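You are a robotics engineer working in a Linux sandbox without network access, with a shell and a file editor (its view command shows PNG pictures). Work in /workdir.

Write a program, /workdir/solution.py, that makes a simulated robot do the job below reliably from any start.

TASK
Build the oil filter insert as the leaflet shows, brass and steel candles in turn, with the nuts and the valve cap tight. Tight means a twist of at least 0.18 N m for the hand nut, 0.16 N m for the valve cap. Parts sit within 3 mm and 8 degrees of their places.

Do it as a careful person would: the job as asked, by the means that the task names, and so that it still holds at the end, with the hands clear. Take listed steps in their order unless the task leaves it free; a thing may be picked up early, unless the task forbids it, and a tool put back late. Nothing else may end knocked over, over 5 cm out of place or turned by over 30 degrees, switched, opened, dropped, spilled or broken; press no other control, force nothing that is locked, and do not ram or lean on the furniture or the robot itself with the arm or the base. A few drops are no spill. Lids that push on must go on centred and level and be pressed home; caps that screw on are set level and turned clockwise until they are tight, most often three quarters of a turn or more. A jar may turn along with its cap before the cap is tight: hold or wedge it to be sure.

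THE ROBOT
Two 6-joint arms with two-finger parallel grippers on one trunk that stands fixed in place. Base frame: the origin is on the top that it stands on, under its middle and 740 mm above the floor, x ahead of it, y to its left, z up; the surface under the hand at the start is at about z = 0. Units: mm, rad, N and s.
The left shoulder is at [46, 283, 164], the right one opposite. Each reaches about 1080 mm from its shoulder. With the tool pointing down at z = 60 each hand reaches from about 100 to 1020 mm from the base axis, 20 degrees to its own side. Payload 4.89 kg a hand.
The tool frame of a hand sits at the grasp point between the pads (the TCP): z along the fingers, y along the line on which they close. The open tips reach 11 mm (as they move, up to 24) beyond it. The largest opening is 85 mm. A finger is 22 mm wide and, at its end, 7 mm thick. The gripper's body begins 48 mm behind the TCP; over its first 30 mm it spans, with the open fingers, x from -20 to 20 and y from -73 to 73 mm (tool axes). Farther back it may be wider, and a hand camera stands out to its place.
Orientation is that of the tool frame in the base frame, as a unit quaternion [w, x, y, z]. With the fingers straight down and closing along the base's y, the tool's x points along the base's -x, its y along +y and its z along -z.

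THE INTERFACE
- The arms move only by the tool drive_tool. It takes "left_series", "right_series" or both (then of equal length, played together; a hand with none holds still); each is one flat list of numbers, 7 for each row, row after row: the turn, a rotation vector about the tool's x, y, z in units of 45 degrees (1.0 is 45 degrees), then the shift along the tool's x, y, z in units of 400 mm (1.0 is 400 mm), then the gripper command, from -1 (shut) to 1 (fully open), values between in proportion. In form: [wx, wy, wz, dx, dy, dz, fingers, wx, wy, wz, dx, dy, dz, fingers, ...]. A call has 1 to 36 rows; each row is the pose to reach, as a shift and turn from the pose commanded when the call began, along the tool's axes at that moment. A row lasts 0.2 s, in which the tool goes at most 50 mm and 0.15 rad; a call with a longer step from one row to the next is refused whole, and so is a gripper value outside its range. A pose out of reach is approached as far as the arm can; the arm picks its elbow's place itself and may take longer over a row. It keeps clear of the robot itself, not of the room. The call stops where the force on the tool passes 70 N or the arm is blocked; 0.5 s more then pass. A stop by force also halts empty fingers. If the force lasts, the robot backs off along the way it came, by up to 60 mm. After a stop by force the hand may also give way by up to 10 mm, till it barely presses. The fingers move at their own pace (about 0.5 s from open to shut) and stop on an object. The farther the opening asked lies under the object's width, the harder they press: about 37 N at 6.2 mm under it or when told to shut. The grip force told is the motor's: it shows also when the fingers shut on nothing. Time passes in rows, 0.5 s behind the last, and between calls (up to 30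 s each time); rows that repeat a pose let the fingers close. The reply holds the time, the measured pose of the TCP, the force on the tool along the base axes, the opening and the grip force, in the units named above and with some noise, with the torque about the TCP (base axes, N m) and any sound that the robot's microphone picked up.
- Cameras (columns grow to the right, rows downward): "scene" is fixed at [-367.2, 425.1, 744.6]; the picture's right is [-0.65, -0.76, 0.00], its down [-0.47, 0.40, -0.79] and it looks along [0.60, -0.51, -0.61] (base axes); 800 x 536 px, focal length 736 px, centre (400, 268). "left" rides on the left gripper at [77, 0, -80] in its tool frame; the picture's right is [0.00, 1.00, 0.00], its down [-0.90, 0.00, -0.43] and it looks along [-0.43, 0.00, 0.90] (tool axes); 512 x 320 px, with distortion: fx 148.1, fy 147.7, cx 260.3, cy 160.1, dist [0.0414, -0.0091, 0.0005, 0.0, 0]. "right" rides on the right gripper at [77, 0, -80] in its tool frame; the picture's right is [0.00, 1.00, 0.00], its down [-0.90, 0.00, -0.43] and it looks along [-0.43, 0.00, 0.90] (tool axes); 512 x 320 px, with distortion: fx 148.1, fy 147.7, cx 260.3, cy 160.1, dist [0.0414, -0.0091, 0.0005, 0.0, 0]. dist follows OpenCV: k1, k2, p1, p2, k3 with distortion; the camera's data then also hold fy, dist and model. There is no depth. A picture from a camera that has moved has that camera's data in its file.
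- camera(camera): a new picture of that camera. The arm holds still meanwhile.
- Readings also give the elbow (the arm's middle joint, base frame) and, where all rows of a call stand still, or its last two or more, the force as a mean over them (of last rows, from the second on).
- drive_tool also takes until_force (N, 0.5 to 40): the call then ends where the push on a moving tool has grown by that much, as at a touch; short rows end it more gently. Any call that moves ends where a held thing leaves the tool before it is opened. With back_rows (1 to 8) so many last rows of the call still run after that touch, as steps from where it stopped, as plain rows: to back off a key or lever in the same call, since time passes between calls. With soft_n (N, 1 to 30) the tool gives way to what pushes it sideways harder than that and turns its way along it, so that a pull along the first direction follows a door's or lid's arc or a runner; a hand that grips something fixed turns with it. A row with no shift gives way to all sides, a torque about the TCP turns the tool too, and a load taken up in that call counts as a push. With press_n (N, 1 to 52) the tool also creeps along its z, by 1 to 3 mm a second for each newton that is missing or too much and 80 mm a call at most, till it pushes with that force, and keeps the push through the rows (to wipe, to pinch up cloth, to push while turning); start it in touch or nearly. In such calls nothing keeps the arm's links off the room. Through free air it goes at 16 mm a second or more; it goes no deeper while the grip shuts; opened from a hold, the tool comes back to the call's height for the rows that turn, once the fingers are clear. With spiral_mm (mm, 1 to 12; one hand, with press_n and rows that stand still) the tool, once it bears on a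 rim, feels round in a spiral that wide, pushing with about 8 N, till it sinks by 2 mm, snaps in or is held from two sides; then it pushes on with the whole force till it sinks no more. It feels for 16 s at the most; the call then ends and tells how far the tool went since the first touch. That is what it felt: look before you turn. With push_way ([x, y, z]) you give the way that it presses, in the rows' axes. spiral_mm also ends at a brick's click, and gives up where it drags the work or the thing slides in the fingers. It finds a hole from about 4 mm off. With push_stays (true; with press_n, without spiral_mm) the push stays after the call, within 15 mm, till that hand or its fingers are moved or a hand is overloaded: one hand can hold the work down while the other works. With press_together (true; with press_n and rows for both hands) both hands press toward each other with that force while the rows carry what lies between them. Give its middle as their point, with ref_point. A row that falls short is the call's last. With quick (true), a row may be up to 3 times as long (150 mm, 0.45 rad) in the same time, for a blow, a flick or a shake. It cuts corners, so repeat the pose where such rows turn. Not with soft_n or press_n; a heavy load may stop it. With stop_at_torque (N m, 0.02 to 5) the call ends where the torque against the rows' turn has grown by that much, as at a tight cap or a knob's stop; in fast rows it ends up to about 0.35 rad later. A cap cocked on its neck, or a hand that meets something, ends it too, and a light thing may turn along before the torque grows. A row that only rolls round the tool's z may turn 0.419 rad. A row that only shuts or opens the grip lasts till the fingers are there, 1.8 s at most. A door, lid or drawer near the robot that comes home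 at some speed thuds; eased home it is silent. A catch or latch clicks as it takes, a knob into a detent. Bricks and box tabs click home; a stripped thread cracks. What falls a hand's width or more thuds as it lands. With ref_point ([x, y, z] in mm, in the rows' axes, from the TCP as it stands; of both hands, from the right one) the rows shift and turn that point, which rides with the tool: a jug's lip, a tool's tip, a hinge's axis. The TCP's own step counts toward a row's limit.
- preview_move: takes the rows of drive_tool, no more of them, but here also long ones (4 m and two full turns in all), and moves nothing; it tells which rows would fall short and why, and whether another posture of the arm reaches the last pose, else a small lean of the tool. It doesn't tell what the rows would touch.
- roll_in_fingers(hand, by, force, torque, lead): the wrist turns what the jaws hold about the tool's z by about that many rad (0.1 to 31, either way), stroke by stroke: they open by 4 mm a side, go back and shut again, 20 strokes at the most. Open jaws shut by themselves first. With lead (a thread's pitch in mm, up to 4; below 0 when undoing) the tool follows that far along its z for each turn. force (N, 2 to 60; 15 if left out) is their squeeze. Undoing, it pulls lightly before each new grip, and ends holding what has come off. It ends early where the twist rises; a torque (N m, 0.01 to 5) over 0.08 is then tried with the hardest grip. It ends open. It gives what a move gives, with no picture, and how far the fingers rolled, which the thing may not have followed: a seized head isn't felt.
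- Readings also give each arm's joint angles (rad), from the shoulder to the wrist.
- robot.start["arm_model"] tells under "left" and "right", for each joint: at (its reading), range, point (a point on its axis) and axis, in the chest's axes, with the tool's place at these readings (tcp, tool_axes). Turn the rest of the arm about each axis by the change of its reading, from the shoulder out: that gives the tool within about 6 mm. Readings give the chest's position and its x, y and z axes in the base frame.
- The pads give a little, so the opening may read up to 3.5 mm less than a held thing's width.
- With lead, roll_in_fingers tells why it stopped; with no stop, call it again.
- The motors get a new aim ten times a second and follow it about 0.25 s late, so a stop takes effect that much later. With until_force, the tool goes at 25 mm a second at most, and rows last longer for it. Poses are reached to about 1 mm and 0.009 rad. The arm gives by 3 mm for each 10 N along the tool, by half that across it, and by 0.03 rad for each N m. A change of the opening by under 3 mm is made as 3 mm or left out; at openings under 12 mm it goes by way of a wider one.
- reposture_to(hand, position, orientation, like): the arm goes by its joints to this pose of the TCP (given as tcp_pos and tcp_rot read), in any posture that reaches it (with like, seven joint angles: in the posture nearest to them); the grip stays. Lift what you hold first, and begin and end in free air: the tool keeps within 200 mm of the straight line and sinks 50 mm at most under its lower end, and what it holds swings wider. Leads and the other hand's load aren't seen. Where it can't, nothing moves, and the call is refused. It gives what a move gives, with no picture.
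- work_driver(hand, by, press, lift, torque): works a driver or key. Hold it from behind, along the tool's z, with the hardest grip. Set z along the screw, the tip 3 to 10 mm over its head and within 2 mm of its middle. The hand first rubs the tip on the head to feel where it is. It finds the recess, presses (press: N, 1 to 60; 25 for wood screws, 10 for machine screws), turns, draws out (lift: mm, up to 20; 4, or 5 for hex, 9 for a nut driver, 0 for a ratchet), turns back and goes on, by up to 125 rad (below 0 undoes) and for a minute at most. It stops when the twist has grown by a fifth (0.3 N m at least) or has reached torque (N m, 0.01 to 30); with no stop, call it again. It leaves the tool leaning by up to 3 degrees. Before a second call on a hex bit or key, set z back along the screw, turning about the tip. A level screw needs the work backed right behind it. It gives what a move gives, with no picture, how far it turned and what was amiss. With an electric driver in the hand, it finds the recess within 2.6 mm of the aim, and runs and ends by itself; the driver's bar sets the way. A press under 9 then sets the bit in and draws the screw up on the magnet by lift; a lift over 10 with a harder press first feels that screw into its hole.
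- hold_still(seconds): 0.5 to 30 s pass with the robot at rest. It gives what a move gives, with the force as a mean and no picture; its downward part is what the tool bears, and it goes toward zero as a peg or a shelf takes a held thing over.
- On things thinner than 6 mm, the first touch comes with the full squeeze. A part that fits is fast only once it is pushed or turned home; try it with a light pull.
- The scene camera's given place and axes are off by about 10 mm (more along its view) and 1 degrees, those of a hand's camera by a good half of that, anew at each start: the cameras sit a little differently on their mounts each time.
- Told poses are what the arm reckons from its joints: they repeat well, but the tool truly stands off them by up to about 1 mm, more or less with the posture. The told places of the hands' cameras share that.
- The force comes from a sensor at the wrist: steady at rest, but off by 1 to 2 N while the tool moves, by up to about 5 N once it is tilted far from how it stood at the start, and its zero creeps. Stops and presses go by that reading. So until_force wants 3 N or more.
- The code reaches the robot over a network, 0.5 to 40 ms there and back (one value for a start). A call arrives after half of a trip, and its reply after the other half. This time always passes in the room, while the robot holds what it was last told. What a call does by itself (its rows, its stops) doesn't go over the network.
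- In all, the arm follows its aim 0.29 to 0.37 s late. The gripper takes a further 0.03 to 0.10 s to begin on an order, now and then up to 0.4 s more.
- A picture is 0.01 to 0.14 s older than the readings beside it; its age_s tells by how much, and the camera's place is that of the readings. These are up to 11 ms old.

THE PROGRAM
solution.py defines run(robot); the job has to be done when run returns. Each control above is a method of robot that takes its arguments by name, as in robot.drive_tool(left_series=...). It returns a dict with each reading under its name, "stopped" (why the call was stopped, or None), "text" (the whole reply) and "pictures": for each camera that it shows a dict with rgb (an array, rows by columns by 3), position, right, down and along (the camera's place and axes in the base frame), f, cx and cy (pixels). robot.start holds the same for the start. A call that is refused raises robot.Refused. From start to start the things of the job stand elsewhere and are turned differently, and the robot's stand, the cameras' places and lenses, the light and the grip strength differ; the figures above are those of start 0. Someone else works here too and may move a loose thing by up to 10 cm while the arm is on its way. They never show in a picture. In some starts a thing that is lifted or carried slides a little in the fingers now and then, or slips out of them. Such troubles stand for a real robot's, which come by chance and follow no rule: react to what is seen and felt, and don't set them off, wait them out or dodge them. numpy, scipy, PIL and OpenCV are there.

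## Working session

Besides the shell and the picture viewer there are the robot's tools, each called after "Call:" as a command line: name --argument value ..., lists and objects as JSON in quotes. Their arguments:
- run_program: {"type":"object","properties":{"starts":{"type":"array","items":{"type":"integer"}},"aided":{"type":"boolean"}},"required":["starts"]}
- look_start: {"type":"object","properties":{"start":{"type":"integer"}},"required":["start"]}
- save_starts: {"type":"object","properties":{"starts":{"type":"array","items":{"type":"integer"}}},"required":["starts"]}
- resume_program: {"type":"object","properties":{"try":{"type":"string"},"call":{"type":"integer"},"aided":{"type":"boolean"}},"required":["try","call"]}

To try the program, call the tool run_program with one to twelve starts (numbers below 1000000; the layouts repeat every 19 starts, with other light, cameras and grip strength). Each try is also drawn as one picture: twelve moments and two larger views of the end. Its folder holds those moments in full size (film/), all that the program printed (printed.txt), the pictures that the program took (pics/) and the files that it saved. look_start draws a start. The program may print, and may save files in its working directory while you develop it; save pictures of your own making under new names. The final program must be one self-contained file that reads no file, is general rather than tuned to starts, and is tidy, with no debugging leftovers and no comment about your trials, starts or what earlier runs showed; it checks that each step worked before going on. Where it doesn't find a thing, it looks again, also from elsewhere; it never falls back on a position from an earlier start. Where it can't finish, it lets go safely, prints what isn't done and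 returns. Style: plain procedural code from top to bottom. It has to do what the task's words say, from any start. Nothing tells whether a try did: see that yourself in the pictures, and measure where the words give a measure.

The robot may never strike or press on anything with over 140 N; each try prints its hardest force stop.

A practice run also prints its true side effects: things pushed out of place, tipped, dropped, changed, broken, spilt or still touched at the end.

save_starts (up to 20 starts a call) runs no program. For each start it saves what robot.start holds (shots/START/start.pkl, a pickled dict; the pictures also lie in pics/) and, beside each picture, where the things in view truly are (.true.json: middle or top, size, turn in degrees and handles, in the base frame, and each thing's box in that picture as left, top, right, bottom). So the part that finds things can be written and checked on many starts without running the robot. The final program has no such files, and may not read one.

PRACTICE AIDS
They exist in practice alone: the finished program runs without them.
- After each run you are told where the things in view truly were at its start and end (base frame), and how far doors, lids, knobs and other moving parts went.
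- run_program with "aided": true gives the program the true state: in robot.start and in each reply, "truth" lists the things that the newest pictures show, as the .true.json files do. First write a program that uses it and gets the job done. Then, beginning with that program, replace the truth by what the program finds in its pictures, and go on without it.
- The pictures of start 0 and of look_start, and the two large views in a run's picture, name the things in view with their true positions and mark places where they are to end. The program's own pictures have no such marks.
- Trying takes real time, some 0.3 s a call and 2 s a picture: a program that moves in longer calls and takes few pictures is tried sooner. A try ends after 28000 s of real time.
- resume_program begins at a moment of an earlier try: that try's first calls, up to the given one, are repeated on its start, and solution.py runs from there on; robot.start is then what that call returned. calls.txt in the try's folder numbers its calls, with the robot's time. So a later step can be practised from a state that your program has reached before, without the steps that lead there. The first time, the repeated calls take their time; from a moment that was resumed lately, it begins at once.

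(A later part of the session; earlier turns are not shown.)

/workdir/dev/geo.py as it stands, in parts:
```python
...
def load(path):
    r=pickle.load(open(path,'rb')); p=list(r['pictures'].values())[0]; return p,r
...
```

```bash
cd /workdir; cat runs/007_start0/log.txt
```

```text
(0, 0, 10) 1 1 err [-0.1 -0.2 -0.4] [-2.  0.  0.] [-0.246, -0.087, 0.0, 2.335, 2.246, 1.569, -0.248]
(0, 0, 10) 1 1 err [-0.3 -0.4  0.4] [-2.  0.  0.] [-0.246, -0.089, 0.0, 2.335, 2.244, 1.569, -0.246]
(0, 0, 10) 1 1 err [-0.5 -0.3  0.3] [-2.  0.  0.] [-0.246, -0.089, 0.0, 2.335, 2.244, 1.569, -0.246]
(0, 0, 10) 1 1 err [-0.3 -0.3  0. ] [-2.  0.  0.] [-0.246, -0.089, 0.0, 2.335, 2.246, 1.569, -0.246]
(0, 0, 10) 1 1 err [-0.2 -0.3  0. ] [-2.  0.  0.] [-0.246, -0.087, 0.0, 2.335, 2.246, 1.569, -0.246]
(0, 0, 10) 1 1 err [-0.3 -0.5  0. ] [-2.  0.  0.] [-0.246, -0.089, 0.0, 2.335, 2.246, 1.569, -0.246]
(0, 0, 10) 1 1 err [-0.3 -0.3 -0.2] [-2.  0.  0.] [-0.246, -0.087, 0.0, 2.335, 2.246, 1.569, -0.246]
(0, 0, 10) 1 1 err [-0.3 -0.4 -0.2] [-2.  0.  0.] [-0.246, -0.087, 0.0, 2.335, 2.246, 1.569, -0.246]
(0, 0, 10) 10 1 err [-0.1 -0.2 -0.4] [-2.  0.  0.] [-0.246, -0.087, 0.0, 2.335, 2.248, 1.569, -0.246]
(0, 0, 10) 10 1 err [ 0.1 -0.3 -0.4] [-2.  0.  0.] [-0.246, -0.087, 0.0, 2.335, 2.248, 1.569, -0.246]
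(0, 0, 10) 10 1 err [ 0.3 -0.5 -0.2] [-2.  0.  0.] [-0.246, -0.087, 0.0, 2.334, 2.246, 1.569, -0.246]
(0, 0, 10) 10 1 err [ 0.3 -0.4 -0.2] [-2.  0.  0.] [-0.246, -0.087, 0.0, 2.335, 2.246, 1.571, -0.246]
(0, 0, 10) 10 1 err [ 0.1 -0.8  0.6] [-2.  0.  0.] [-0.246, -0.087, 0.0, 2.334, 2.244, 1.569, -0.246]
(0, 0, 10) 10 1 err [ 0.2 -0.8 -0.3] [-2.  0.  0.] [-0.244, -0.087, 0.0, 2.334, 2.246, 1.569, -0.246]
(0, 0, 2) 1 1 err [ 0.4 -0.8 -0.3] [-2.  0.  0.] [-0.244, -0.087, 0.0, 2.334, 2.246, 1.569, -0.246]
(0, 0, 2) 1 1 err [ 0.3 -0.7  0. ] [-2.  0.  0.] [-0.244, -0.087, 0.0, 2.334, 2.246, 1.569, -0.246]
(0, 0, 2) 1 1 err [-0.4 -0.5  0.1] [-2.  0.  0.] [-0.246, -0.087, 0.0, 2.335, 2.246, 1.569, -0.246]
(0, 0, 2) 1 1 err [-0.2 -0.6 -0.2] [-2.  0.  0.] [-0.246, -0.087, 0.0, 2.335, 2.246, 1.569, -0.246]
(0, 0, 2) 1 1 err [-0.1 -0.4 -0.1] [-2.  0.  0.] [-0.246, -0.087, 0.0, 2.335, 2.246, 1.569, -0.246]
(0, 0, 2) 1 1 err [ 0.  -0.5 -0.3] [-2.  0.  0.] [-0.246, -0.087, 0.0, 2.335, 2.246, 1.569, -0.246]
(0.25, 0, 0) 1 0 err [ 0.1 -0.5 -0.3] [-2.  0.  0.] [-0.246, -0.087, 0.0, 2.335, 2.246, 1.569, -0.246]
(0.25, 0, 0) 1 0 err [ 0.5 -0.5 -0.3] [-2.  0.  0.] [-0.246, -0.087, 0.0, 2.335, 2.246, 1.569, -0.246]
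(0.25, 0, 0) 1 0 err [ 0.6 -0.5 -0.3] [-2.  0.  0.] [-0.246, -0.087, 0.0, 2.335, 2.246, 1.569, -0.246]
(0.25, 0, 0) 1 0 err [ 0.   0.2 -0.3] [-2.  0.  0.] [-0.248, -0.089, 0.0, 2.337, 2.246, 1.569, -0.248]
(0.25, 0, 0) 1 0 err [ 0.2  0.2 -0.2] [-2.  0.  0.] [-0.248, -0.089, 0.0, 2.337, 2.246, 1.569, -0.248]
(0.25, 0, 0) 1 0 err [ 0.5  0.2 -0.2] [-2.  0.  0.] [-0.248, -0.089, 0.0, 2.337, 2.246, 1.569, -0.248]
(0.25, 0, 0) 1 0 err [ 0.8  0.2 -0.2] [-2.  0.  0.] [-0.248, -0.089, 0.0, 2.337, 2.246, 1.569, -0.248]
(0.25, 0, 0) 1 0 err [ 0.3 -0.7 -0.3] [-2.  0.  0.] [-0.246, -0.091, 0.0, 2.339, 2.246, 1.571, -0.246]
(0.25, 0, 0) 1 0 err [ 0.6 -0.6 -0.3] [-2.  0.  0.] [-0.246, -0.091, 0.0, 2.339, 2.246, 1.569, -0.246]
(0.25, 0, 0) 1 0 err [ 0.4  0.  -0.3] [-2.  0.  0.] [-0.25, -0.094, 0.0, 2.34, 2.246, 1.569, -0.25]
(0.25, 0, 0) 1 0 err [ 0.6  0.  -0.3] [-2.  0.  0.] [-0.248, -0.094, 0.0, 2.34, 2.246, 1.569, -0.25]
(0.25, 0, 0) 1 0 err [ 0.9  0.  -0.3] [-2.  0.  0.] [-0.248, -0.093, 0.0, 2.34, 2.246, 1.569, -0.25]
(0.25, 0, 0) 1 0 err [ 1.1  0.  -0.3] [-2.  0.  0.] [-0.248, -0.093, 0.0, 2.34, 2.246, 1.569, -0.25]
(0.25, 0, 0) 1 0 err [ 1.4  0.  -0.3] [-2.  0.  0.] [-0.248, -0.093, 0.0, 2.34, 2.246, 1.569, -0.25]
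(0.25, 0, 0) 1 0 err [ 1.6  0.  -0.3] [-2.  0.  0.] [-0.248, -0.093, 0.0, 2.34, 2.246, 1.569, -0.25]
(0.25, 0, 0) 1 0 err [ 1.3 -0.9 -0.3] [-2.  0.  0.] [-0.248, -0.094, 0.0, 2.342, 2.246, 1.571, -0.248]
(0, 0, 1.0) 1 0 err [ 0.4 -0.1 -0.5] [-2.  0.  0.] [-0.25, -0.094, 0.0, 2.346, 2.25, 1.569, -0.25]
(0, 0, 1.0) 1 0 err [ 0.3 -0.2 -0.3] [-2.  0.  0.] [-0.25, -0.093, 0.0, 2.347, 2.253, 1.569, -0.25]
(0, 0, 1.0) 1 0 err [ 0.2 -0.4 -0.5] [-2.  0.  0.] [-0.25, -0.091, 0.0, 2.349, 2.257, 1.569, -0.25]
(0, 0, 1.0) 1 0 err [ 0.3 -0.4  0.5] [-2.  0.  0.] [-0.25, -0.091, 0.0, 2.349, 2.257, 1.569, -0.25]
(0, 0, 1.0) 1 0 err [ 0.2 -0.1  0.5] [-2.  0.  0.] [-0.25, -0.089, 0.0, 2.349, 2.26, 1.569, -0.25]
(0, 0, 1.0) 1 0 err [ 0.2 -0.3  0.5] [-2.  0.  0.] [-0.25, -0.086, 0.0, 2.351, 2.264, 1.569, -0.25]
(0, 0, 1.0) 1 0 err [0.1 0.  0.3] [-2.  0.  0.] [-0.25, -0.084, 0.0, 2.353, 2.269, 1.569, -0.25]
(0, 0, 1.0) 1 0 err [ 0.  -0.2  0.4] [-2.  0.  0.] [-0.25, -0.082, 0.0, 2.354, 2.272, 1.569, -0.25]
(0, 0, 1.0) 1 0 err [ 0.3 -0.2  0.3] [-2.  0.  0.] [-0.25, -0.08, 0.0, 2.356, 2.276, 1.569, -0.25]
(0, 0, 1.0) 1 0 err [ 0.5 -0.2  0.1] [-2.  0.  0.] [-0.25, -0.077, 0.0, 2.358, 2.279, 1.569, -0.25]
(0.25, 0, 0) 1 0 err [ 0.8 -0.2  0.1] [-2.  0.  0.] [-0.25, -0.077, 0.0, 2.358, 2.279, 1.571, -0.25]
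(0.25, 0, 0) 1 0 err [ 1.  -0.2  0.1] [-2.  0.  0.] [-0.25, -0.077, 0.0, 2.358, 2.279, 1.569, -0.25]
(0.25, 0, 0) 1 0 err [ 1.2 -0.2  0.1] [-2.  0.  0.] [-0.25, -0.077, 0.0, 2.358, 2.279, 1.569, -0.25]
(0.25, 0, 0) 1 0 err [ 1.5 -0.2  0.1] [-2.  0.  0.] [-0.25, -0.077, 0.0, 2.358, 2.279, 1.569, -0.25]
(0.25, 0, 0) 1 0 err [ 1.8 -0.2  0.1] [-2.  0.  0.] [-0.25, -0.077, 0.0, 2.358, 2.279, 1.569, -0.25]
(0.25, 0, 0) 1 0 err [ 2.  -0.2  0.1] [-2.  0.  0.] [-0.25, -0.077, 0.0, 2.358, 2.279, 1.569, -0.25]
```

```bash
cd /workdir; cat > solution.py <<'EOF'
import numpy as np, cv2, pickle
from scipy.spatial.transform import Rotation
SIDE={'left':1.,'right':-1.}
now={}; aim={}; opening={}
def upright(yaw):
    c,s=np.cos(np.radians(yaw)),np.sin(np.radians(yaw))
    return np.array([[-c,-s,0],[-s,c,0],[0,0,-1.]])
def tcp(h):
    w,x,y,z=now[h+'_tcp_rot']
    return np.array(now[h+'_tcp_pos'],float),Rotation.from_quat([x,y,z,w]).as_matrix()
def azimuth(h,p):
    dx,dy=p[0]-60,p[1]-420*SIDE[h]
    return np.degrees(np.arctan2(dy,dx)+SIDE[h]*np.arcsin(min(1,133/np.hypot(dx,dy))))
def go(robot,h,*way):
    pts=[]; last=aim[h]['at']
    for t in way:
        t=np.array(t,float); n=int(max(1,np.ceil(np.linalg.norm(t[:3]-last[:3])/45),np.ceil(abs(t[3]-last[3])/8)))
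        pts+=[last+(t-last)*i/n for i in range(1,n+1)]; last=t
    pts.append(last)
    for k in range(0,len(pts),36):
        p0,R0=aim[h]['p'],aim[h]['R']; rows=[]
        for q in pts[k:k+36]:
            rows+=list(Rotation.from_matrix(R0.T@upright(q[3])).as_rotvec()/(np.pi/4))+list(R0.T@(q[:3]-p0)/400)+[1.]
        r=robot.drive_tool(**{h+'_series':[float(v) for v in rows]}); now.update(r)
        aim[h]={'p':q[:3],'R':upright(q[3]),'at':q}
        p,R=tcp(h)
        if r['stopped'] or np.linalg.norm(p-q[:3])>4:
            print('short',h,q,p,r['stopped'],r['text'].split('\n')[-1]); aim[h]={'p':p,'R':R,'at':np.r_[p,q[3]]}
def run(robot):
    now.update(robot.start); shots=[]
    for h in SIDE:
        p,R=tcp(h); aim[h]={'p':p,'R':R,'at':np.r_[p,0]}
    def snap(h,tag):
        p=robot.camera(camera=h)['pictures'][h]; p['tag']=tag; p['hand']=h; p['tcp']=tcp(h); shots.append(p); return p
    for h in('left','right'):
        p=aim[h]['p']; go(robot,h,(p[0],p[1],340,0),(380,440*SIDE[h],340,0))
    for h,s in SIDE.items():
        G=[]
        for x,y,yaw in[(340,400,90),(520,420,0),(520,190,0),(480,-20,-50),(320,20,-60),(200,120,-80),(290,210,20)]:
            go(robot,h,(x,y*s,200,yaw*s)); p=snap(h,'survey')
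            c=p['rgb'].astype(float); m=(c[...,1]>1.2*c[...,0]+5)&(c[...,1]>1.1*c[...,2]+3)
            v,u=np.nonzero(m); d=np.c_[(u-p['cx'])/p['f'],(v-p['cy'])/p['f'],np.ones(len(u))]@np.array([p['right'],p['down'],p['along']])
            P=p['position']+d*((22-p['position'][2])/d[:,2:]); G.append(P[(P[:,0]<480)&(P[:,0]>50)&(abs(P[:,1])<400)&(d[:,2]<-.3)])
        b=np.median(np.vstack(G),0); a=azimuth(h,b); print(h,b.round())
        for z,t in[(160,-120),(160,0),(160,120),(250,60),(250,-90)]:
            go(robot,h,(b[0],b[1],z,a-t*s)); snap(h,'calib')
        go(robot,h,(380,440*s,340,0))
    pickle.dump(shots,open('shots.pkl','wb'))
EOF
```

```text
(no output)
```

Call:
run_program --starts '[0,1,2,3,4,5,6,7,8,9]'

```text
start 0: the program ran to its end; ended at 83 s after 52 calls; force stops 0; side effects: none; picture: runs/008_start0/film.png
truly, at the start (base frame, mm): filter base middle [309.0, -119.0, 63.0], turned -96.0 degrees; magnet core middle [448.0, -292.0, 35.0], turned 142.0 degrees; brass filter candle middle [232.0, 3.0, 50.0], turned -91.0 degrees; steel filter candle middle [307.0, -290.0, 50.0], turned -99.0 degrees; brass filter candle middle [312.0, 20.0, 50.0], turned -65.0 degrees; steel filter candle middle [244.0, -238.0, 50.0], turned -105.0 degrees; brass filter candle middle [401.0, -8.0, 50.0], turned -94.0 degrees; steel filter candle middle [378.0, -308.0, 50.0], turned -68.0 degrees; spacer tube middle [508.0, -26.0, 39.0], turned -118.0 degrees; thick washer middle [455.0, -104.0, 16.0], turned -93.0 degrees; spacer tube middle [300.0, 65.0, 39.0], turned -61.0 degrees; thick washer middle [452.0, -159.0, 16.0], turned -93.0 degrees; spacer tube middle [325.0, 232.0, 39.0], turned -96.0 degrees; thick washer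 middle [449.0, -213.0, 16.0], turned -93.0 degrees; filter top plate middle [256.0, -448.0, 17.0], turned 154.0 degrees; valve poppet middle [186.0, 13.0, 8.0], turned -67.0 degrees
truly, at the end (base frame, mm): filter base middle [309.0, -119.0, 63.0], turned -96.0 degrees; magnet core middle [448.0, -292.0, 35.0], turned 142.0 degrees; brass filter candle middle [232.0, 3.0, 50.0], turned -91.0 degrees; steel filter candle middle [307.0, -290.0, 50.0], turned -99.0 degrees; brass filter candle middle [312.0, 20.0, 50.0], turned -65.0 degrees; steel filter candle middle [244.0, -238.0, 50.0], turned -105.0 degrees; brass filter candle middle [401.0, -8.0, 50.0], turned -94.0 degrees; steel filter candle middle [378.0, -308.0, 50.0], turned -68.0 degrees; spacer tube middle [508.0, -26.0, 39.0], turned -118.0 degrees; thick washer middle [455.0, -104.0, 16.0], turned -93.0 degrees; spacer tube middle [300.0, 65.0, 39.0], turned -61.0 degrees; thick washer middle [452.0, -159.0, 16.0], turned -93.0 degrees; spacer tube middle [325.0, 232.0, 39.0], turned -96.0 degrees; thick washer middle [449.0, -213.0, 16.0], turned -93.0 degrees; filter top plate middle [256.0, -448.0, 17.0], turned 154.0 degrees; valve poppet middle [186.0, 13.0, 8.0], turned -67.0 degrees
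left [ 310. -118.   22.]
right [ 325. -118.   22.]

start 1: the program ran to its end; ended at 84 s after 52 calls; force stops 0; side effects: none; picture: runs/008_start1/film.png
truly, at the start (base frame, mm): filter base middle [315.0, -125.0, 63.0], turned -92.0 degrees; magnet core middle [442.0, -328.0, 35.0], turned -25.0 degrees; brass filter candle middle [321.0, 41.0, 50.0], turned -96.0 degrees; steel filter candle middle [168.0, -228.0, 50.0], turned -120.0 degrees; brass filter candle middle [347.0, -14.0, 50.0], turned -89.0 degrees; steel filter candle middle [311.0, -252.0, 50.0], turned -102.0 degrees; brass filter candle middle [371.0, 43.0, 50.0], turned -103.0 degrees; steel filter candle middle [378.0, -261.0, 50.0], turned -96.0 degrees; spacer tube middle [480.0, 71.0, 39.0], turned -98.0 degrees; thick washer middle [460.0, -9.0, 16.0], turned -87.0 degrees; spacer tube middle [499.0, 134.0, 39.0], turned -104.0 degrees; thick washer middle [462.0, -64.0, 16.0], turned -87.0 degrees; spacer tube middle [357.0, 106.0, 39.0], turned -84.0 degrees; thick washer middle [465.0, -119.0, 16.0], turned -87.0 degrees; filter top plate middle [287.0, -375.0, 17.0], turned -91.0 degrees; valve poppet middle [614.0, 79.0, 8.0], turned 114.0 degrees
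truly, at the end (base frame, mm): filter base middle [315.0, -125.0, 63.0], turned -92.0 degrees; magnet core middle [442.0, -328.0, 35.0], turned -25.0 degrees; brass filter candle middle [321.0, 41.0, 50.0], turned -96.0 degrees; steel filter candle middle [168.0, -228.0, 50.0], turned -120.0 degrees; brass filter candle middle [347.0, -14.0, 50.0], turned -89.0 degrees; steel filter candle middle [311.0, -252.0, 50.0], turned -102.0 degrees; brass filter candle middle [371.0, 43.0, 50.0], turned -103.0 degrees; steel filter candle middle [378.0, -261.0, 50.0], turned -96.0 degrees; spacer tube middle [480.0, 71.0, 39.0], turned -98.0 degrees; thick washer middle [460.0, -9.0, 16.0], turned -87.0 degrees; spacer tube middle [499.0, 134.0, 39.0], turned -104.0 degrees; thick washer middle [462.0, -64.0, 16.0], turned -87.0 degrees; spacer tube middle [357.0, 106.0, 39.0], turned -84.0 degrees; thick washer middle [465.0, -119.0, 16.0], turned -87.0 degrees; filter top plate middle [287.0, -375.0, 17.0], turned -91.0 degrees; valve poppet middle [614.0, 79.0, 8.0], turned 114.0 degrees
left [ 308. -116.   22.]
right [ 327. -130.   22.]

start 2: the program ran to its end; ended at 83 s after 52 calls; force stops 0; side effects: none; picture: runs/008_start2/film.png
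truly, at the start (base frame, mm): filter base middle [300.0, 75.0, 63.0], turned 3.0 degrees; magnet core middle [262.0, -112.0, 35.0], turned -62.0 degrees; brass filter candle middle [168.0, 73.0, 50.0], turned -104.0 degrees; steel filter candle middle [191.0, 28.0, 50.0], turned -96.0 degrees; brass filter candle middle [302.0, 234.0, 50.0], turned -123.0 degrees; steel filter candle middle [302.0, -61.0, 50.0], turned -56.0 degrees; brass filter candle middle [399.0, 216.0, 50.0], turned -66.0 degrees; steel filter candle middle [405.0, -89.0, 50.0], turned -112.0 degrees; spacer tube middle [330.0, 339.0, 39.0], turned -114.0 degrees; thick washer middle [454.0, 109.0, 16.0], turned -97.0 degrees; spacer tube middle [389.0, 368.0, 39.0], turned -59.0 degrees; thick washer middle [447.0, 54.0, 16.0], turned -97.0 degrees; spacer tube middle [378.0, 262.0, 39.0], turned -95.0 degrees; thick washer middle [440.0, 0.0, 16.0], turned -97.0 degrees; filter top plate middle [191.0, -253.0, 17.0], turned -134.0 degrees; valve poppet middle [83.0, 108.0, 8.0], turned -20.0 degrees
truly, at the end (base frame, mm): filter base middle [300.0, 75.0, 63.0], turned 3.0 degrees; magnet core middle [262.0, -112.0, 35.0], turned -62.0 degrees; brass filter candle middle [168.0, 73.0, 50.0], turned -104.0 degrees; steel filter candle middle [191.0, 28.0, 50.0], turned -96.0 degrees; brass filter candle middle [302.0, 234.0, 50.0], turned -123.0 degrees; steel filter candle middle [302.0, -61.0, 50.0], turned -56.0 degrees; brass filter candle middle [399.0, 216.0, 50.0], turned -66.0 degrees; steel filter candle middle [405.0, -89.0, 50.0], turned -112.0 degrees; spacer tube middle [330.0, 339.0, 39.0], turned -114.0 degrees; thick washer middle [454.0, 109.0, 16.0], turned -97.0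 degrees; spacer tube middle [389.0, 368.0, 39.0], turned -59.0 degrees; thick washer middle [447.0, 54.0, 16.0], turned -97.0 degrees; spacer tube middle [378.0, 262.0, 39.0], turned -95.0 degrees; thick washer middle [440.0, 0.0, 16.0], turned -97.0 degrees; filter top plate middle [191.0, -253.0, 17.0], turned -134.0 degrees; valve poppet middle [83.0, 108.0, 8.0], turned -20.0 degrees
left [312.  71.  22.]
right [290.  79.  22.]

start 3: the program ran to its end; ended at 82 s after 52 calls; force stops 0; side effects: none; picture: runs/008_start3/film.png
truly, at the start (base frame, mm): filter base middle [282.0, -138.0, 63.0], turned -91.0 degrees; magnet core middle [443.0, -393.0, 35.0], turned -163.0 degrees; brass filter candle middle [121.0, -124.0, 50.0], turned -117.0 degrees; steel filter candle middle [238.0, -274.0, 50.0], turned -111.0 degrees; brass filter candle middle [275.0, -28.0, 50.0], turned -60.0 degrees; steel filter candle middle [309.0, -289.0, 50.0], turned -67.0 degrees; brass filter candle middle [387.0, 44.0, 50.0], turned -81.0 degrees; steel filter candle middle [352.0, -272.0, 50.0], turned -93.0 degrees; spacer tube middle [454.0, 52.0, 39.0], turned -114.0 degrees; thick washer middle [433.0, -105.0, 16.0], turned -82.0 degrees; spacer tube middle [313.0, 177.0, 39.0], turned -74.0 degrees; thick washer middle [441.0, -159.0, 16.0], turned -82.0 degrees; spacer tube middle [478.0, 93.0, 39.0], turned -82.0 degrees; thick washer middle [448.0, -214.0, 16.0], turned -82.0 degrees; filter top plate middle [303.0, -435.0, 17.0], turned -25.0 degrees; valve poppet middle [311.0, 242.0, 8.0], turned -58.0 degrees
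truly, at the end (base frame, mm): filter base middle [282.0, -138.0, 63.0], turned -91.0 degrees; magnet core middle [443.0, -393.0, 35.0], turned -163.0 degrees; brass filter candle middle [121.0, -124.0, 50.0], turned -117.0 degrees; steel filter candle middle [238.0, -274.0, 50.0], turned -111.0 degrees; brass filter candle middle [275.0, -28.0, 50.0], turned -60.0 degrees; steel filter candle middle [309.0, -289.0, 50.0], turned -67.0 degrees; brass filter candle middle [387.0, 44.0, 50.0], turned -81.0 degrees; steel filter candle middle [352.0, -272.0, 50.0], turned -93.0 degrees; spacer tube middle [454.0, 52.0, 39.0], turned -114.0 degrees; thick washer middle [433.0, -105.0, 16.0], turned -82.0 degrees; spacer tube middle [313.0, 177.0, 39.0], turned -74.0 degrees; thick washer middle [441.0, -159.0, 16.0], turned -82.0 degrees; spacer tube middle [478.0, 93.0, 39.0], turned -82.0 degrees; thick washer middle [448.0, -214.0, 16.0], turned -82.0 degrees; filter top plate middle [303.0, -435.0, 17.0], turned -25.0 degrees; valve poppet middle [311.0, 242.0, 8.0], turned -58.0 degrees
left [ 275. -130.   22.]
right [ 297. -143.   22.]

start 4: the program ran to its end; ended at 81 s after 52 calls; force stops 0; side effects: none; picture: runs/008_start4/film.png
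truly, at the start (base frame, mm): filter base middle [332.0, -110.0, 63.0], turned -92.0 degrees; magnet core middle [469.0, -304.0, 35.0], turned -77.0 degrees; brass filter candle middle [209.0, -90.0, 50.0], turned -72.0 degrees; steel filter candle middle [216.0, -133.0, 50.0], turned -71.0 degrees; brass filter candle middle [318.0, 7.0, 50.0], turned -93.0 degrees; steel filter candle middle [183.0, -185.0, 50.0], turned -66.0 degrees; brass filter candle middle [376.0, 0.0, 50.0], turned -61.0 degrees; steel filter candle middle [356.0, -274.0, 50.0], turned -122.0 degrees; spacer tube middle [517.0, 52.0, 39.0], turned -54.0 degrees; thick washer middle [462.0, -59.0, 16.0], turned -90.0 degrees; spacer tube middle [455.0, 108.0, 39.0], turned -71.0 degrees; thick washer middle [462.0, -114.0, 16.0], turned -90.0 degrees; spacer tube middle [312.0, 174.0, 39.0], turned -87.0 degrees; thick washer middle [462.0, -169.0, 16.0], turned -90.0 degrees; filter top plate middle [341.0, -394.0, 17.0], turned 11.0 degrees; valve poppet middle [453.0, 177.0, 8.0], turned 114.0 degrees
truly, at the end (base frame, mm): filter base middle [332.0, -110.0, 63.0], turned -92.0 degrees; magnet core middle [469.0, -304.0, 35.0], turned -77.0 degrees; brass filter candle middle [209.0, -90.0, 50.0], turned -72.0 degrees; steel filter candle middle [216.0, -133.0, 50.0], turned -71.0 degrees; brass filter candle middle [318.0, 7.0, 50.0], turned -93.0 degrees; steel filter candle middle [183.0, -185.0, 50.0], turned -66.0 degrees; brass filter candle middle [376.0, 0.0, 50.0], turned -61.0 degrees; steel filter candle middle [356.0, -274.0, 50.0], turned -122.0 degrees; spacer tube middle [517.0, 52.0, 39.0], turned -54.0 degrees; thick washer middle [462.0, -59.0, 16.0], turned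 -90.0 degrees; spacer tube middle [455.0, 108.0, 39.0], turned -71.0 degrees; thick washer middle [462.0, -114.0, 16.0], turned -90.0 degrees; spacer tube middle [312.0, 174.0, 39.0], turned -87.0 degrees; thick washer middle [462.0, -169.0, 16.0], turned -90.0 degrees; filter top plate middle [341.0, -394.0, 17.0], turned 11.0 degrees; valve poppet middle [453.0, 177.0, 8.0], turned 114.0 degrees
left [ 337. -108.   22.]
right [ 342. -114.   22.]

start 5: the program ran to its end; ended at 82 s after 52 calls; force stops 0; side effects: none; picture: runs/008_start5/film.png
truly, at the start (base frame, mm): filter base middle [309.0, -67.0, 63.0], turned -81.0 degrees; magnet core middle [115.0, -231.0, 35.0], turned -56.0 degrees; steel filter candle middle [290.0, -255.0, 50.0], turned -106.0 degrees; brass filter candle middle [342.0, 67.0, 50.0], turned -68.0 degrees; steel filter candle middle [263.0, -190.0, 50.0], turned -121.0 degrees; brass filter candle middle [406.0, 55.0, 50.0], turned -82.0 degrees; steel filter candle middle [376.0, -224.0, 50.0], turned -93.0 degrees; spacer tube middle [293.0, 102.0, 39.0], turned -104.0 degrees; thick washer middle [467.0, -17.0, 16.0], turned -91.0 degrees; spacer tube middle [455.0, 157.0, 39.0], turned -64.0 degrees; thick washer middle [466.0, -72.0, 16.0], turned -91.0 degrees; spacer tube middle [491.0, 159.0, 39.0], turned -93.0 degrees; thick washer middle [465.0, -127.0, 16.0], turned -91.0 degrees; filter top plate middle [363.0, -391.0, 17.0], turned -43.0 degrees; valve spring middle [450.0, 94.0, 10.0], turned -118.0 degrees; hand nut middle [239.0, 383.0, 7.0], turned -113.0 degrees
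truly, at the end (base frame, mm): filter base middle [309.0, -67.0, 63.0], turned -81.0 degrees; magnet core middle [115.0, -231.0, 35.0], turned -56.0 degrees; brass filter candle middle [140.0, 8.0, 50.0], turned -52.0 degrees; steel filter candle middle [290.0, -255.0, 50.0], turned -106.0 degrees; brass filter candle middle [342.0, 67.0, 50.0], turned -68.0 degrees; steel filter candle middle [263.0, -190.0, 50.0], turned -121.0 degrees; brass filter candle middle [406.0, 55.0, 50.0], turned -82.0 degrees; steel filter candle middle [376.0, -224.0, 50.0], turned -93.0 degrees; spacer tube middle [293.0, 102.0, 39.0], turned -104.0 degrees; thick washer middle [467.0, -17.0, 16.0], turned -91.0 degrees; spacer tube middle [455.0, 157.0, 39.0], turned -64.0 degrees; thick washer middle [466.0, -72.0, 16.0], turned -91.0 degrees; spacer tube middle [491.0, 159.0, 39.0], turned -93.0 degrees; thick washer middle [465.0, -127.0, 16.0], turned -91.0 degrees; filter top plate middle [363.0, -391.0, 17.0], turned -43.0 degrees; valve poppet middle [150.0, -38.0, 8.0], turned -153.0 degrees
left [301. -65.  22.]
right [309. -56.  22.]

start 6: the program ran to its end; ended at 81 s after 52 calls; force stops 0; side effects: none; picture: runs/008_start6/film.png
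truly, at the start (base frame, mm): filter base middle [281.0, -145.0, 63.0], turned 93.0 degrees; magnet core middle [401.0, -330.0, 35.0], turned -30.0 degrees; brass filter candle middle [139.0, -122.0, 50.0], turned -70.0 degrees; steel filter candle middle [144.0, -198.0, 50.0], turned -88.0 degrees; brass filter candle middle [341.0, 30.0, 50.0], turned -107.0 degrees; steel filter candle middle [397.0, -193.0, 50.0], turned -108.0 degrees; brass filter candle middle [275.0, 70.0, 50.0], turned -84.0 degrees; steel filter candle middle [343.0, -280.0, 50.0], turned -74.0 degrees; spacer tube middle [528.0, 21.0, 39.0], turned -67.0 degrees; thick washer middle [464.0, -55.0, 16.0], turned -93.0 degrees; spacer tube middle [326.0, 148.0, 39.0], turned -123.0 degrees; thick washer middle [462.0, -110.0, 16.0], turned -93.0 degrees; spacer tube middle [350.0, 81.0, 39.0], turned -92.0 degrees; thick washer middle [459.0, -165.0, 16.0], turned -93.0 degrees; filter top plate middle [256.0, -399.0, 17.0], turned 13.0 degrees; valve poppet middle [477.0, 237.0, 8.0], turned 19.0 degrees
truly, at the end (base frame, mm): filter base middle [281.0, -145.0, 63.0], turned 93.0 degrees; magnet core middle [401.0, -330.0, 35.0], turned -30.0 degrees; brass filter candle middle [139.0, -122.0, 50.0], turned -70.0 degrees; steel filter candle middle [144.0, -198.0, 50.0], turned -88.0 degrees; brass filter candle middle [341.0, 30.0, 50.0], turned -107.0 degrees; steel filter candle middle [397.0, -193.0, 50.0], turned -108.0 degrees; brass filter candle middle [275.0, 70.0, 50.0], turned -84.0 degrees; steel filter candle middle [343.0, -280.0, 50.0], turned -74.0 degrees; spacer tube middle [528.0, 21.0, 39.0], turned -67.0 degrees; thick washer middle [464.0, -55.0, 16.0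], turned -93.0 degrees; spacer tube middle [326.0, 148.0, 39.0], turned -123.0 degrees; thick washer middle [462.0, -110.0, 16.0], turned -93.0 degrees; spacer tube middle [350.0, 81.0, 39.0], turned -92.0 degrees; thick washer middle [459.0, -165.0, 16.0], turned -93.0 degrees; filter top plate middle [256.0, -399.0, 17.0], turned 13.0 degrees; valve poppet middle [477.0, 237.0, 8.0], turned 19.0 degrees
left [ 277. -130.   22.]
right [ 300. -155.   22.]

start 7: the program ran to its end; ended at 79 s after 52 calls; force stops 0; side effects: none; picture: runs/008_start7/film.png
truly, at the start (base frame, mm): filter base middle [333.0, -28.0, 63.0], turned -95.0 degrees; magnet core middle [210.0, -47.0, 35.0], turned 121.0 degrees; brass filter candle middle [200.0, 76.0, 50.0], turned -69.0 degrees; steel filter candle middle [190.0, -104.0, 50.0], turned -84.0 degrees; brass filter candle middle [272.0, 84.0, 50.0], turned -71.0 degrees; steel filter candle middle [271.0, -141.0, 50.0], turned -59.0 degrees; brass filter candle middle [354.0, 126.0, 50.0], turned -94.0 degrees; steel filter candle middle [432.0, -154.0, 50.0], turned -105.0 degrees; spacer tube middle [509.0, 167.0, 39.0], turned -60.0 degrees; thick washer middle [478.0, 44.0, 16.0], turned -91.0 degrees; spacer tube middle [420.0, 164.0, 39.0], turned -75.0 degrees; thick washer middle [478.0, -10.0, 16.0], turned -91.0 degrees; spacer tube middle [344.0, 166.0, 39.0], turned -74.0 degrees; thick washer middle [477.0, -65.0, 16.0], turned -91.0 degrees; filter top plate middle [207.0, -296.0, 17.0], turned -75.0 degrees; valve poppet middle [326.0, 391.0, 8.0], turned -108.0 degrees
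truly, at the end (base frame, mm): filter base middle [333.0, -28.0, 63.0], turned -95.0 degrees; magnet core middle [210.0, -47.0, 35.0], turned 121.0 degrees; brass filter candle middle [200.0, 76.0, 50.0], turned -69.0 degrees; steel filter candle middle [190.0, -104.0, 50.0], turned -84.0 degrees; brass filter candle middle [272.0, 84.0, 50.0], turned -71.0 degrees; steel filter candle middle [271.0, -141.0, 50.0], turned -59.0 degrees; brass filter candle middle [354.0, 126.0, 50.0], turned -94.0 degrees; steel filter candle middle [432.0, -154.0, 50.0], turned -105.0 degrees; spacer tube middle [509.0, 167.0, 39.0], turned -60.0 degrees; thick washer middle [478.0, 44.0, 16.0], turned -91.0 degrees; spacer tube middle [420.0, 164.0, 39.0], turned -75.0 degrees; thick washer middle [478.0, -10.0, 16.0], turned -91.0 degrees; spacer tube middle [344.0, 166.0, 39.0], turned -74.0 degrees; thick washer middle [477.0, -65.0, 16.0], turned -91.0 degrees; filter top plate middle [207.0, -296.0, 17.0], turned -75.0 degrees; valve spring middle [467.0, 172.0, 10.0], turned -127.0 degrees
left [335. -30.  22.]
right [341. -16.  22.]

start 8: the program ran to its end; ended at 81 s after 52 calls; force stops 0; side effects: none; picture: runs/008_start8/film.png
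truly, at the start (base frame, mm): filter base middle [283.0, -122.0, 63.0], turned -92.0 degrees; magnet core middle [447.0, -296.0, 35.0], turned 61.0 degrees; brass filter candle middle [237.0, -4.0, 50.0], turned -111.0 degrees; steel filter candle middle [240.0, -259.0, 50.0], turned -122.0 degrees; brass filter candle middle [301.0, 20.0, 50.0], turned -71.0 degrees; steel filter candle middle [304.0, -250.0, 50.0], turned -69.0 degrees; brass filter candle middle [299.0, 65.0, 50.0], turned -65.0 degrees; steel filter candle middle [317.0, -300.0, 50.0], turned -94.0 degrees; spacer tube middle [391.0, 96.0, 39.0], turned -97.0 degrees; thick washer middle [414.0, -106.0, 16.0], turned -83.0 degrees; spacer tube middle [453.0, 133.0, 39.0], turned -71.0 degrees; thick washer middle [420.0, -161.0, 16.0], turned -83.0 degrees; spacer tube middle [366.0, 220.0, 39.0], turned -80.0 degrees; thick washer middle [427.0, -215.0, 16.0], turned -83.0 degrees; filter top plate middle [261.0, -429.0, 17.0], turned 117.0 degrees; valve poppet middle [291.0, 135.0, 8.0], turned -2.0 degrees
truly, at the end (base frame, mm): filter base middle [283.0, -122.0, 63.0], turned -92.0 degrees; magnet core middle [447.0, -296.0, 35.0], turned 61.0 degrees; brass filter candle middle [237.0, -4.0, 50.0], turned -111.0 degrees; steel filter candle middle [240.0, -259.0, 50.0], turned -122.0 degrees; brass filter candle middle [301.0, 20.0, 50.0], turned -71.0 degrees; steel filter candle middle [304.0, -250.0, 50.0], turned -69.0 degrees; brass filter candle middle [299.0, 65.0, 50.0], turned -65.0 degrees; steel filter candle middle [317.0, -300.0, 50.0], turned -94.0 degrees; spacer tube middle [391.0, 96.0, 39.0], turned -97.0 degrees; thick washer middle [414.0, -106.0, 16.0],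 turned -83.0 degrees; spacer tube middle [453.0, 133.0, 39.0], turned -71.0 degrees; thick washer middle [420.0, -161.0, 16.0], turned -83.0 degrees; spacer tube middle [366.0, 220.0, 39.0], turned -80.0 degrees; thick washer middle [427.0, -215.0, 16.0], turned -83.0 degrees; filter top plate middle [261.0, -429.0, 17.0], turned 117.0 degrees; valve poppet middle [291.0, 135.0, 8.0], turned -2.0 degrees
left [ 278. -121.   22.]
right [ 297. -123.   22.]

start 9: the program ran to its end; ended at 83 s after 52 calls; force stops 0; side effects: none; picture: runs/008_start9/film.png
truly, at the start (base frame, mm): filter base middle [330.0, -14.0, 63.0], turned -97.0 degrees; magnet core middle [322.0, -291.0, 35.0], turned -40.0 degrees; brass filter candle middle [188.0, 108.0, 50.0], turned -73.0 degrees; steel filter candle middle [310.0, -203.0, 50.0], turned -77.0 degrees; brass filter candle middle [280.0, 117.0, 50.0], turned -92.0 degrees; steel filter candle middle [226.0, -152.0, 50.0], turned -60.0 degrees; brass filter candle middle [295.0, 165.0, 50.0], turned -68.0 degrees; steel filter candle middle [421.0, -184.0, 50.0], turned -81.0 degrees; spacer tube middle [393.0, 95.0, 39.0], turned -98.0 degrees; thick washer middle [465.0, 30.0, 16.0], turned -90.0 degrees; spacer tube middle [489.0, 131.0, 39.0], turned -77.0 degrees; thick washer middle [465.0, -25.0, 16.0], turned -90.0 degrees; spacer tube middle [449.0, 300.0, 39.0], turned -89.0 degrees; thick washer middle [465.0, -80.0, 16.0], turned -90.0 degrees; filter top plate middle [187.0, -273.0, 17.0], turned -86.0 degrees; valve poppet middle [238.0, 222.0, 8.0], turned 123.0 degrees
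truly, at the end (base frame, mm): filter base middle [330.0, -14.0, 63.0], turned -97.0 degrees; magnet core middle [322.0, -291.0, 35.0], turned -40.0 degrees; brass filter candle middle [188.0, 108.0, 50.0], turned -73.0 degrees; steel filter candle middle [310.0, -203.0, 50.0], turned -77.0 degrees; brass filter candle middle [280.0, 117.0, 50.0], turned -92.0 degrees; steel filter candle middle [226.0, -152.0, 50.0], turned -60.0 degrees; brass filter candle middle [295.0, 165.0, 50.0], turned -68.0 degrees; steel filter candle middle [421.0, -184.0, 50.0], turned -81.0 degrees; spacer tube middle [393.0, 95.0, 39.0], turned -98.0 degrees; thick washer middle [465.0, 30.0, 16.0], turned -90.0 degrees; spacer tube middle [489.0, 131.0, 39.0], turned -77.0 degrees; thick washer middle [465.0, -25.0, 16.0], turned -90.0 degrees; spacer tube middle [449.0, 300.0, 39.0], turned -89.0 degrees; thick washer middle [465.0, -80.0, 16.0], turned -90.0 degrees; filter top plate middle [187.0, -273.0, 17.0], turned -86.0 degrees; valve poppet middle [238.0, 222.0, 8.0], turned 123.0 degrees
left [340. -17.  22.]
right [330.  -2.  22.]
```

```bash
cd /workdir; cp solution.py dev/survey_collect.py
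cat > dev/truth.py <<'EOF'
import json
def truth(s):
    T={}
    for c in ['scene','left','right']:
        for t in json.load(open(f'/workdir/shots/{s%19}/pics/000_{c}.true.json'))['things']: T[(t['name'],tuple(t['centre']))]=t
    return list(T.values())
EOF
cd dev; python3 -c "
import pickle,cv2,numpy as np
ims=[]
for s in range(10):
    sh=pickle.load(open(f'../runs/008_start{s}/shots.pkl','rb'))
    for k in (4,15):
        ims.append(sh[k]['rgb'][:200,56:456,::-1])
cv2.imwrite('v1.png',np.vstack([np.hstack(ims[4*i:4*i+4]) for i in range(5)]))
"
```

```text
(no output)
```

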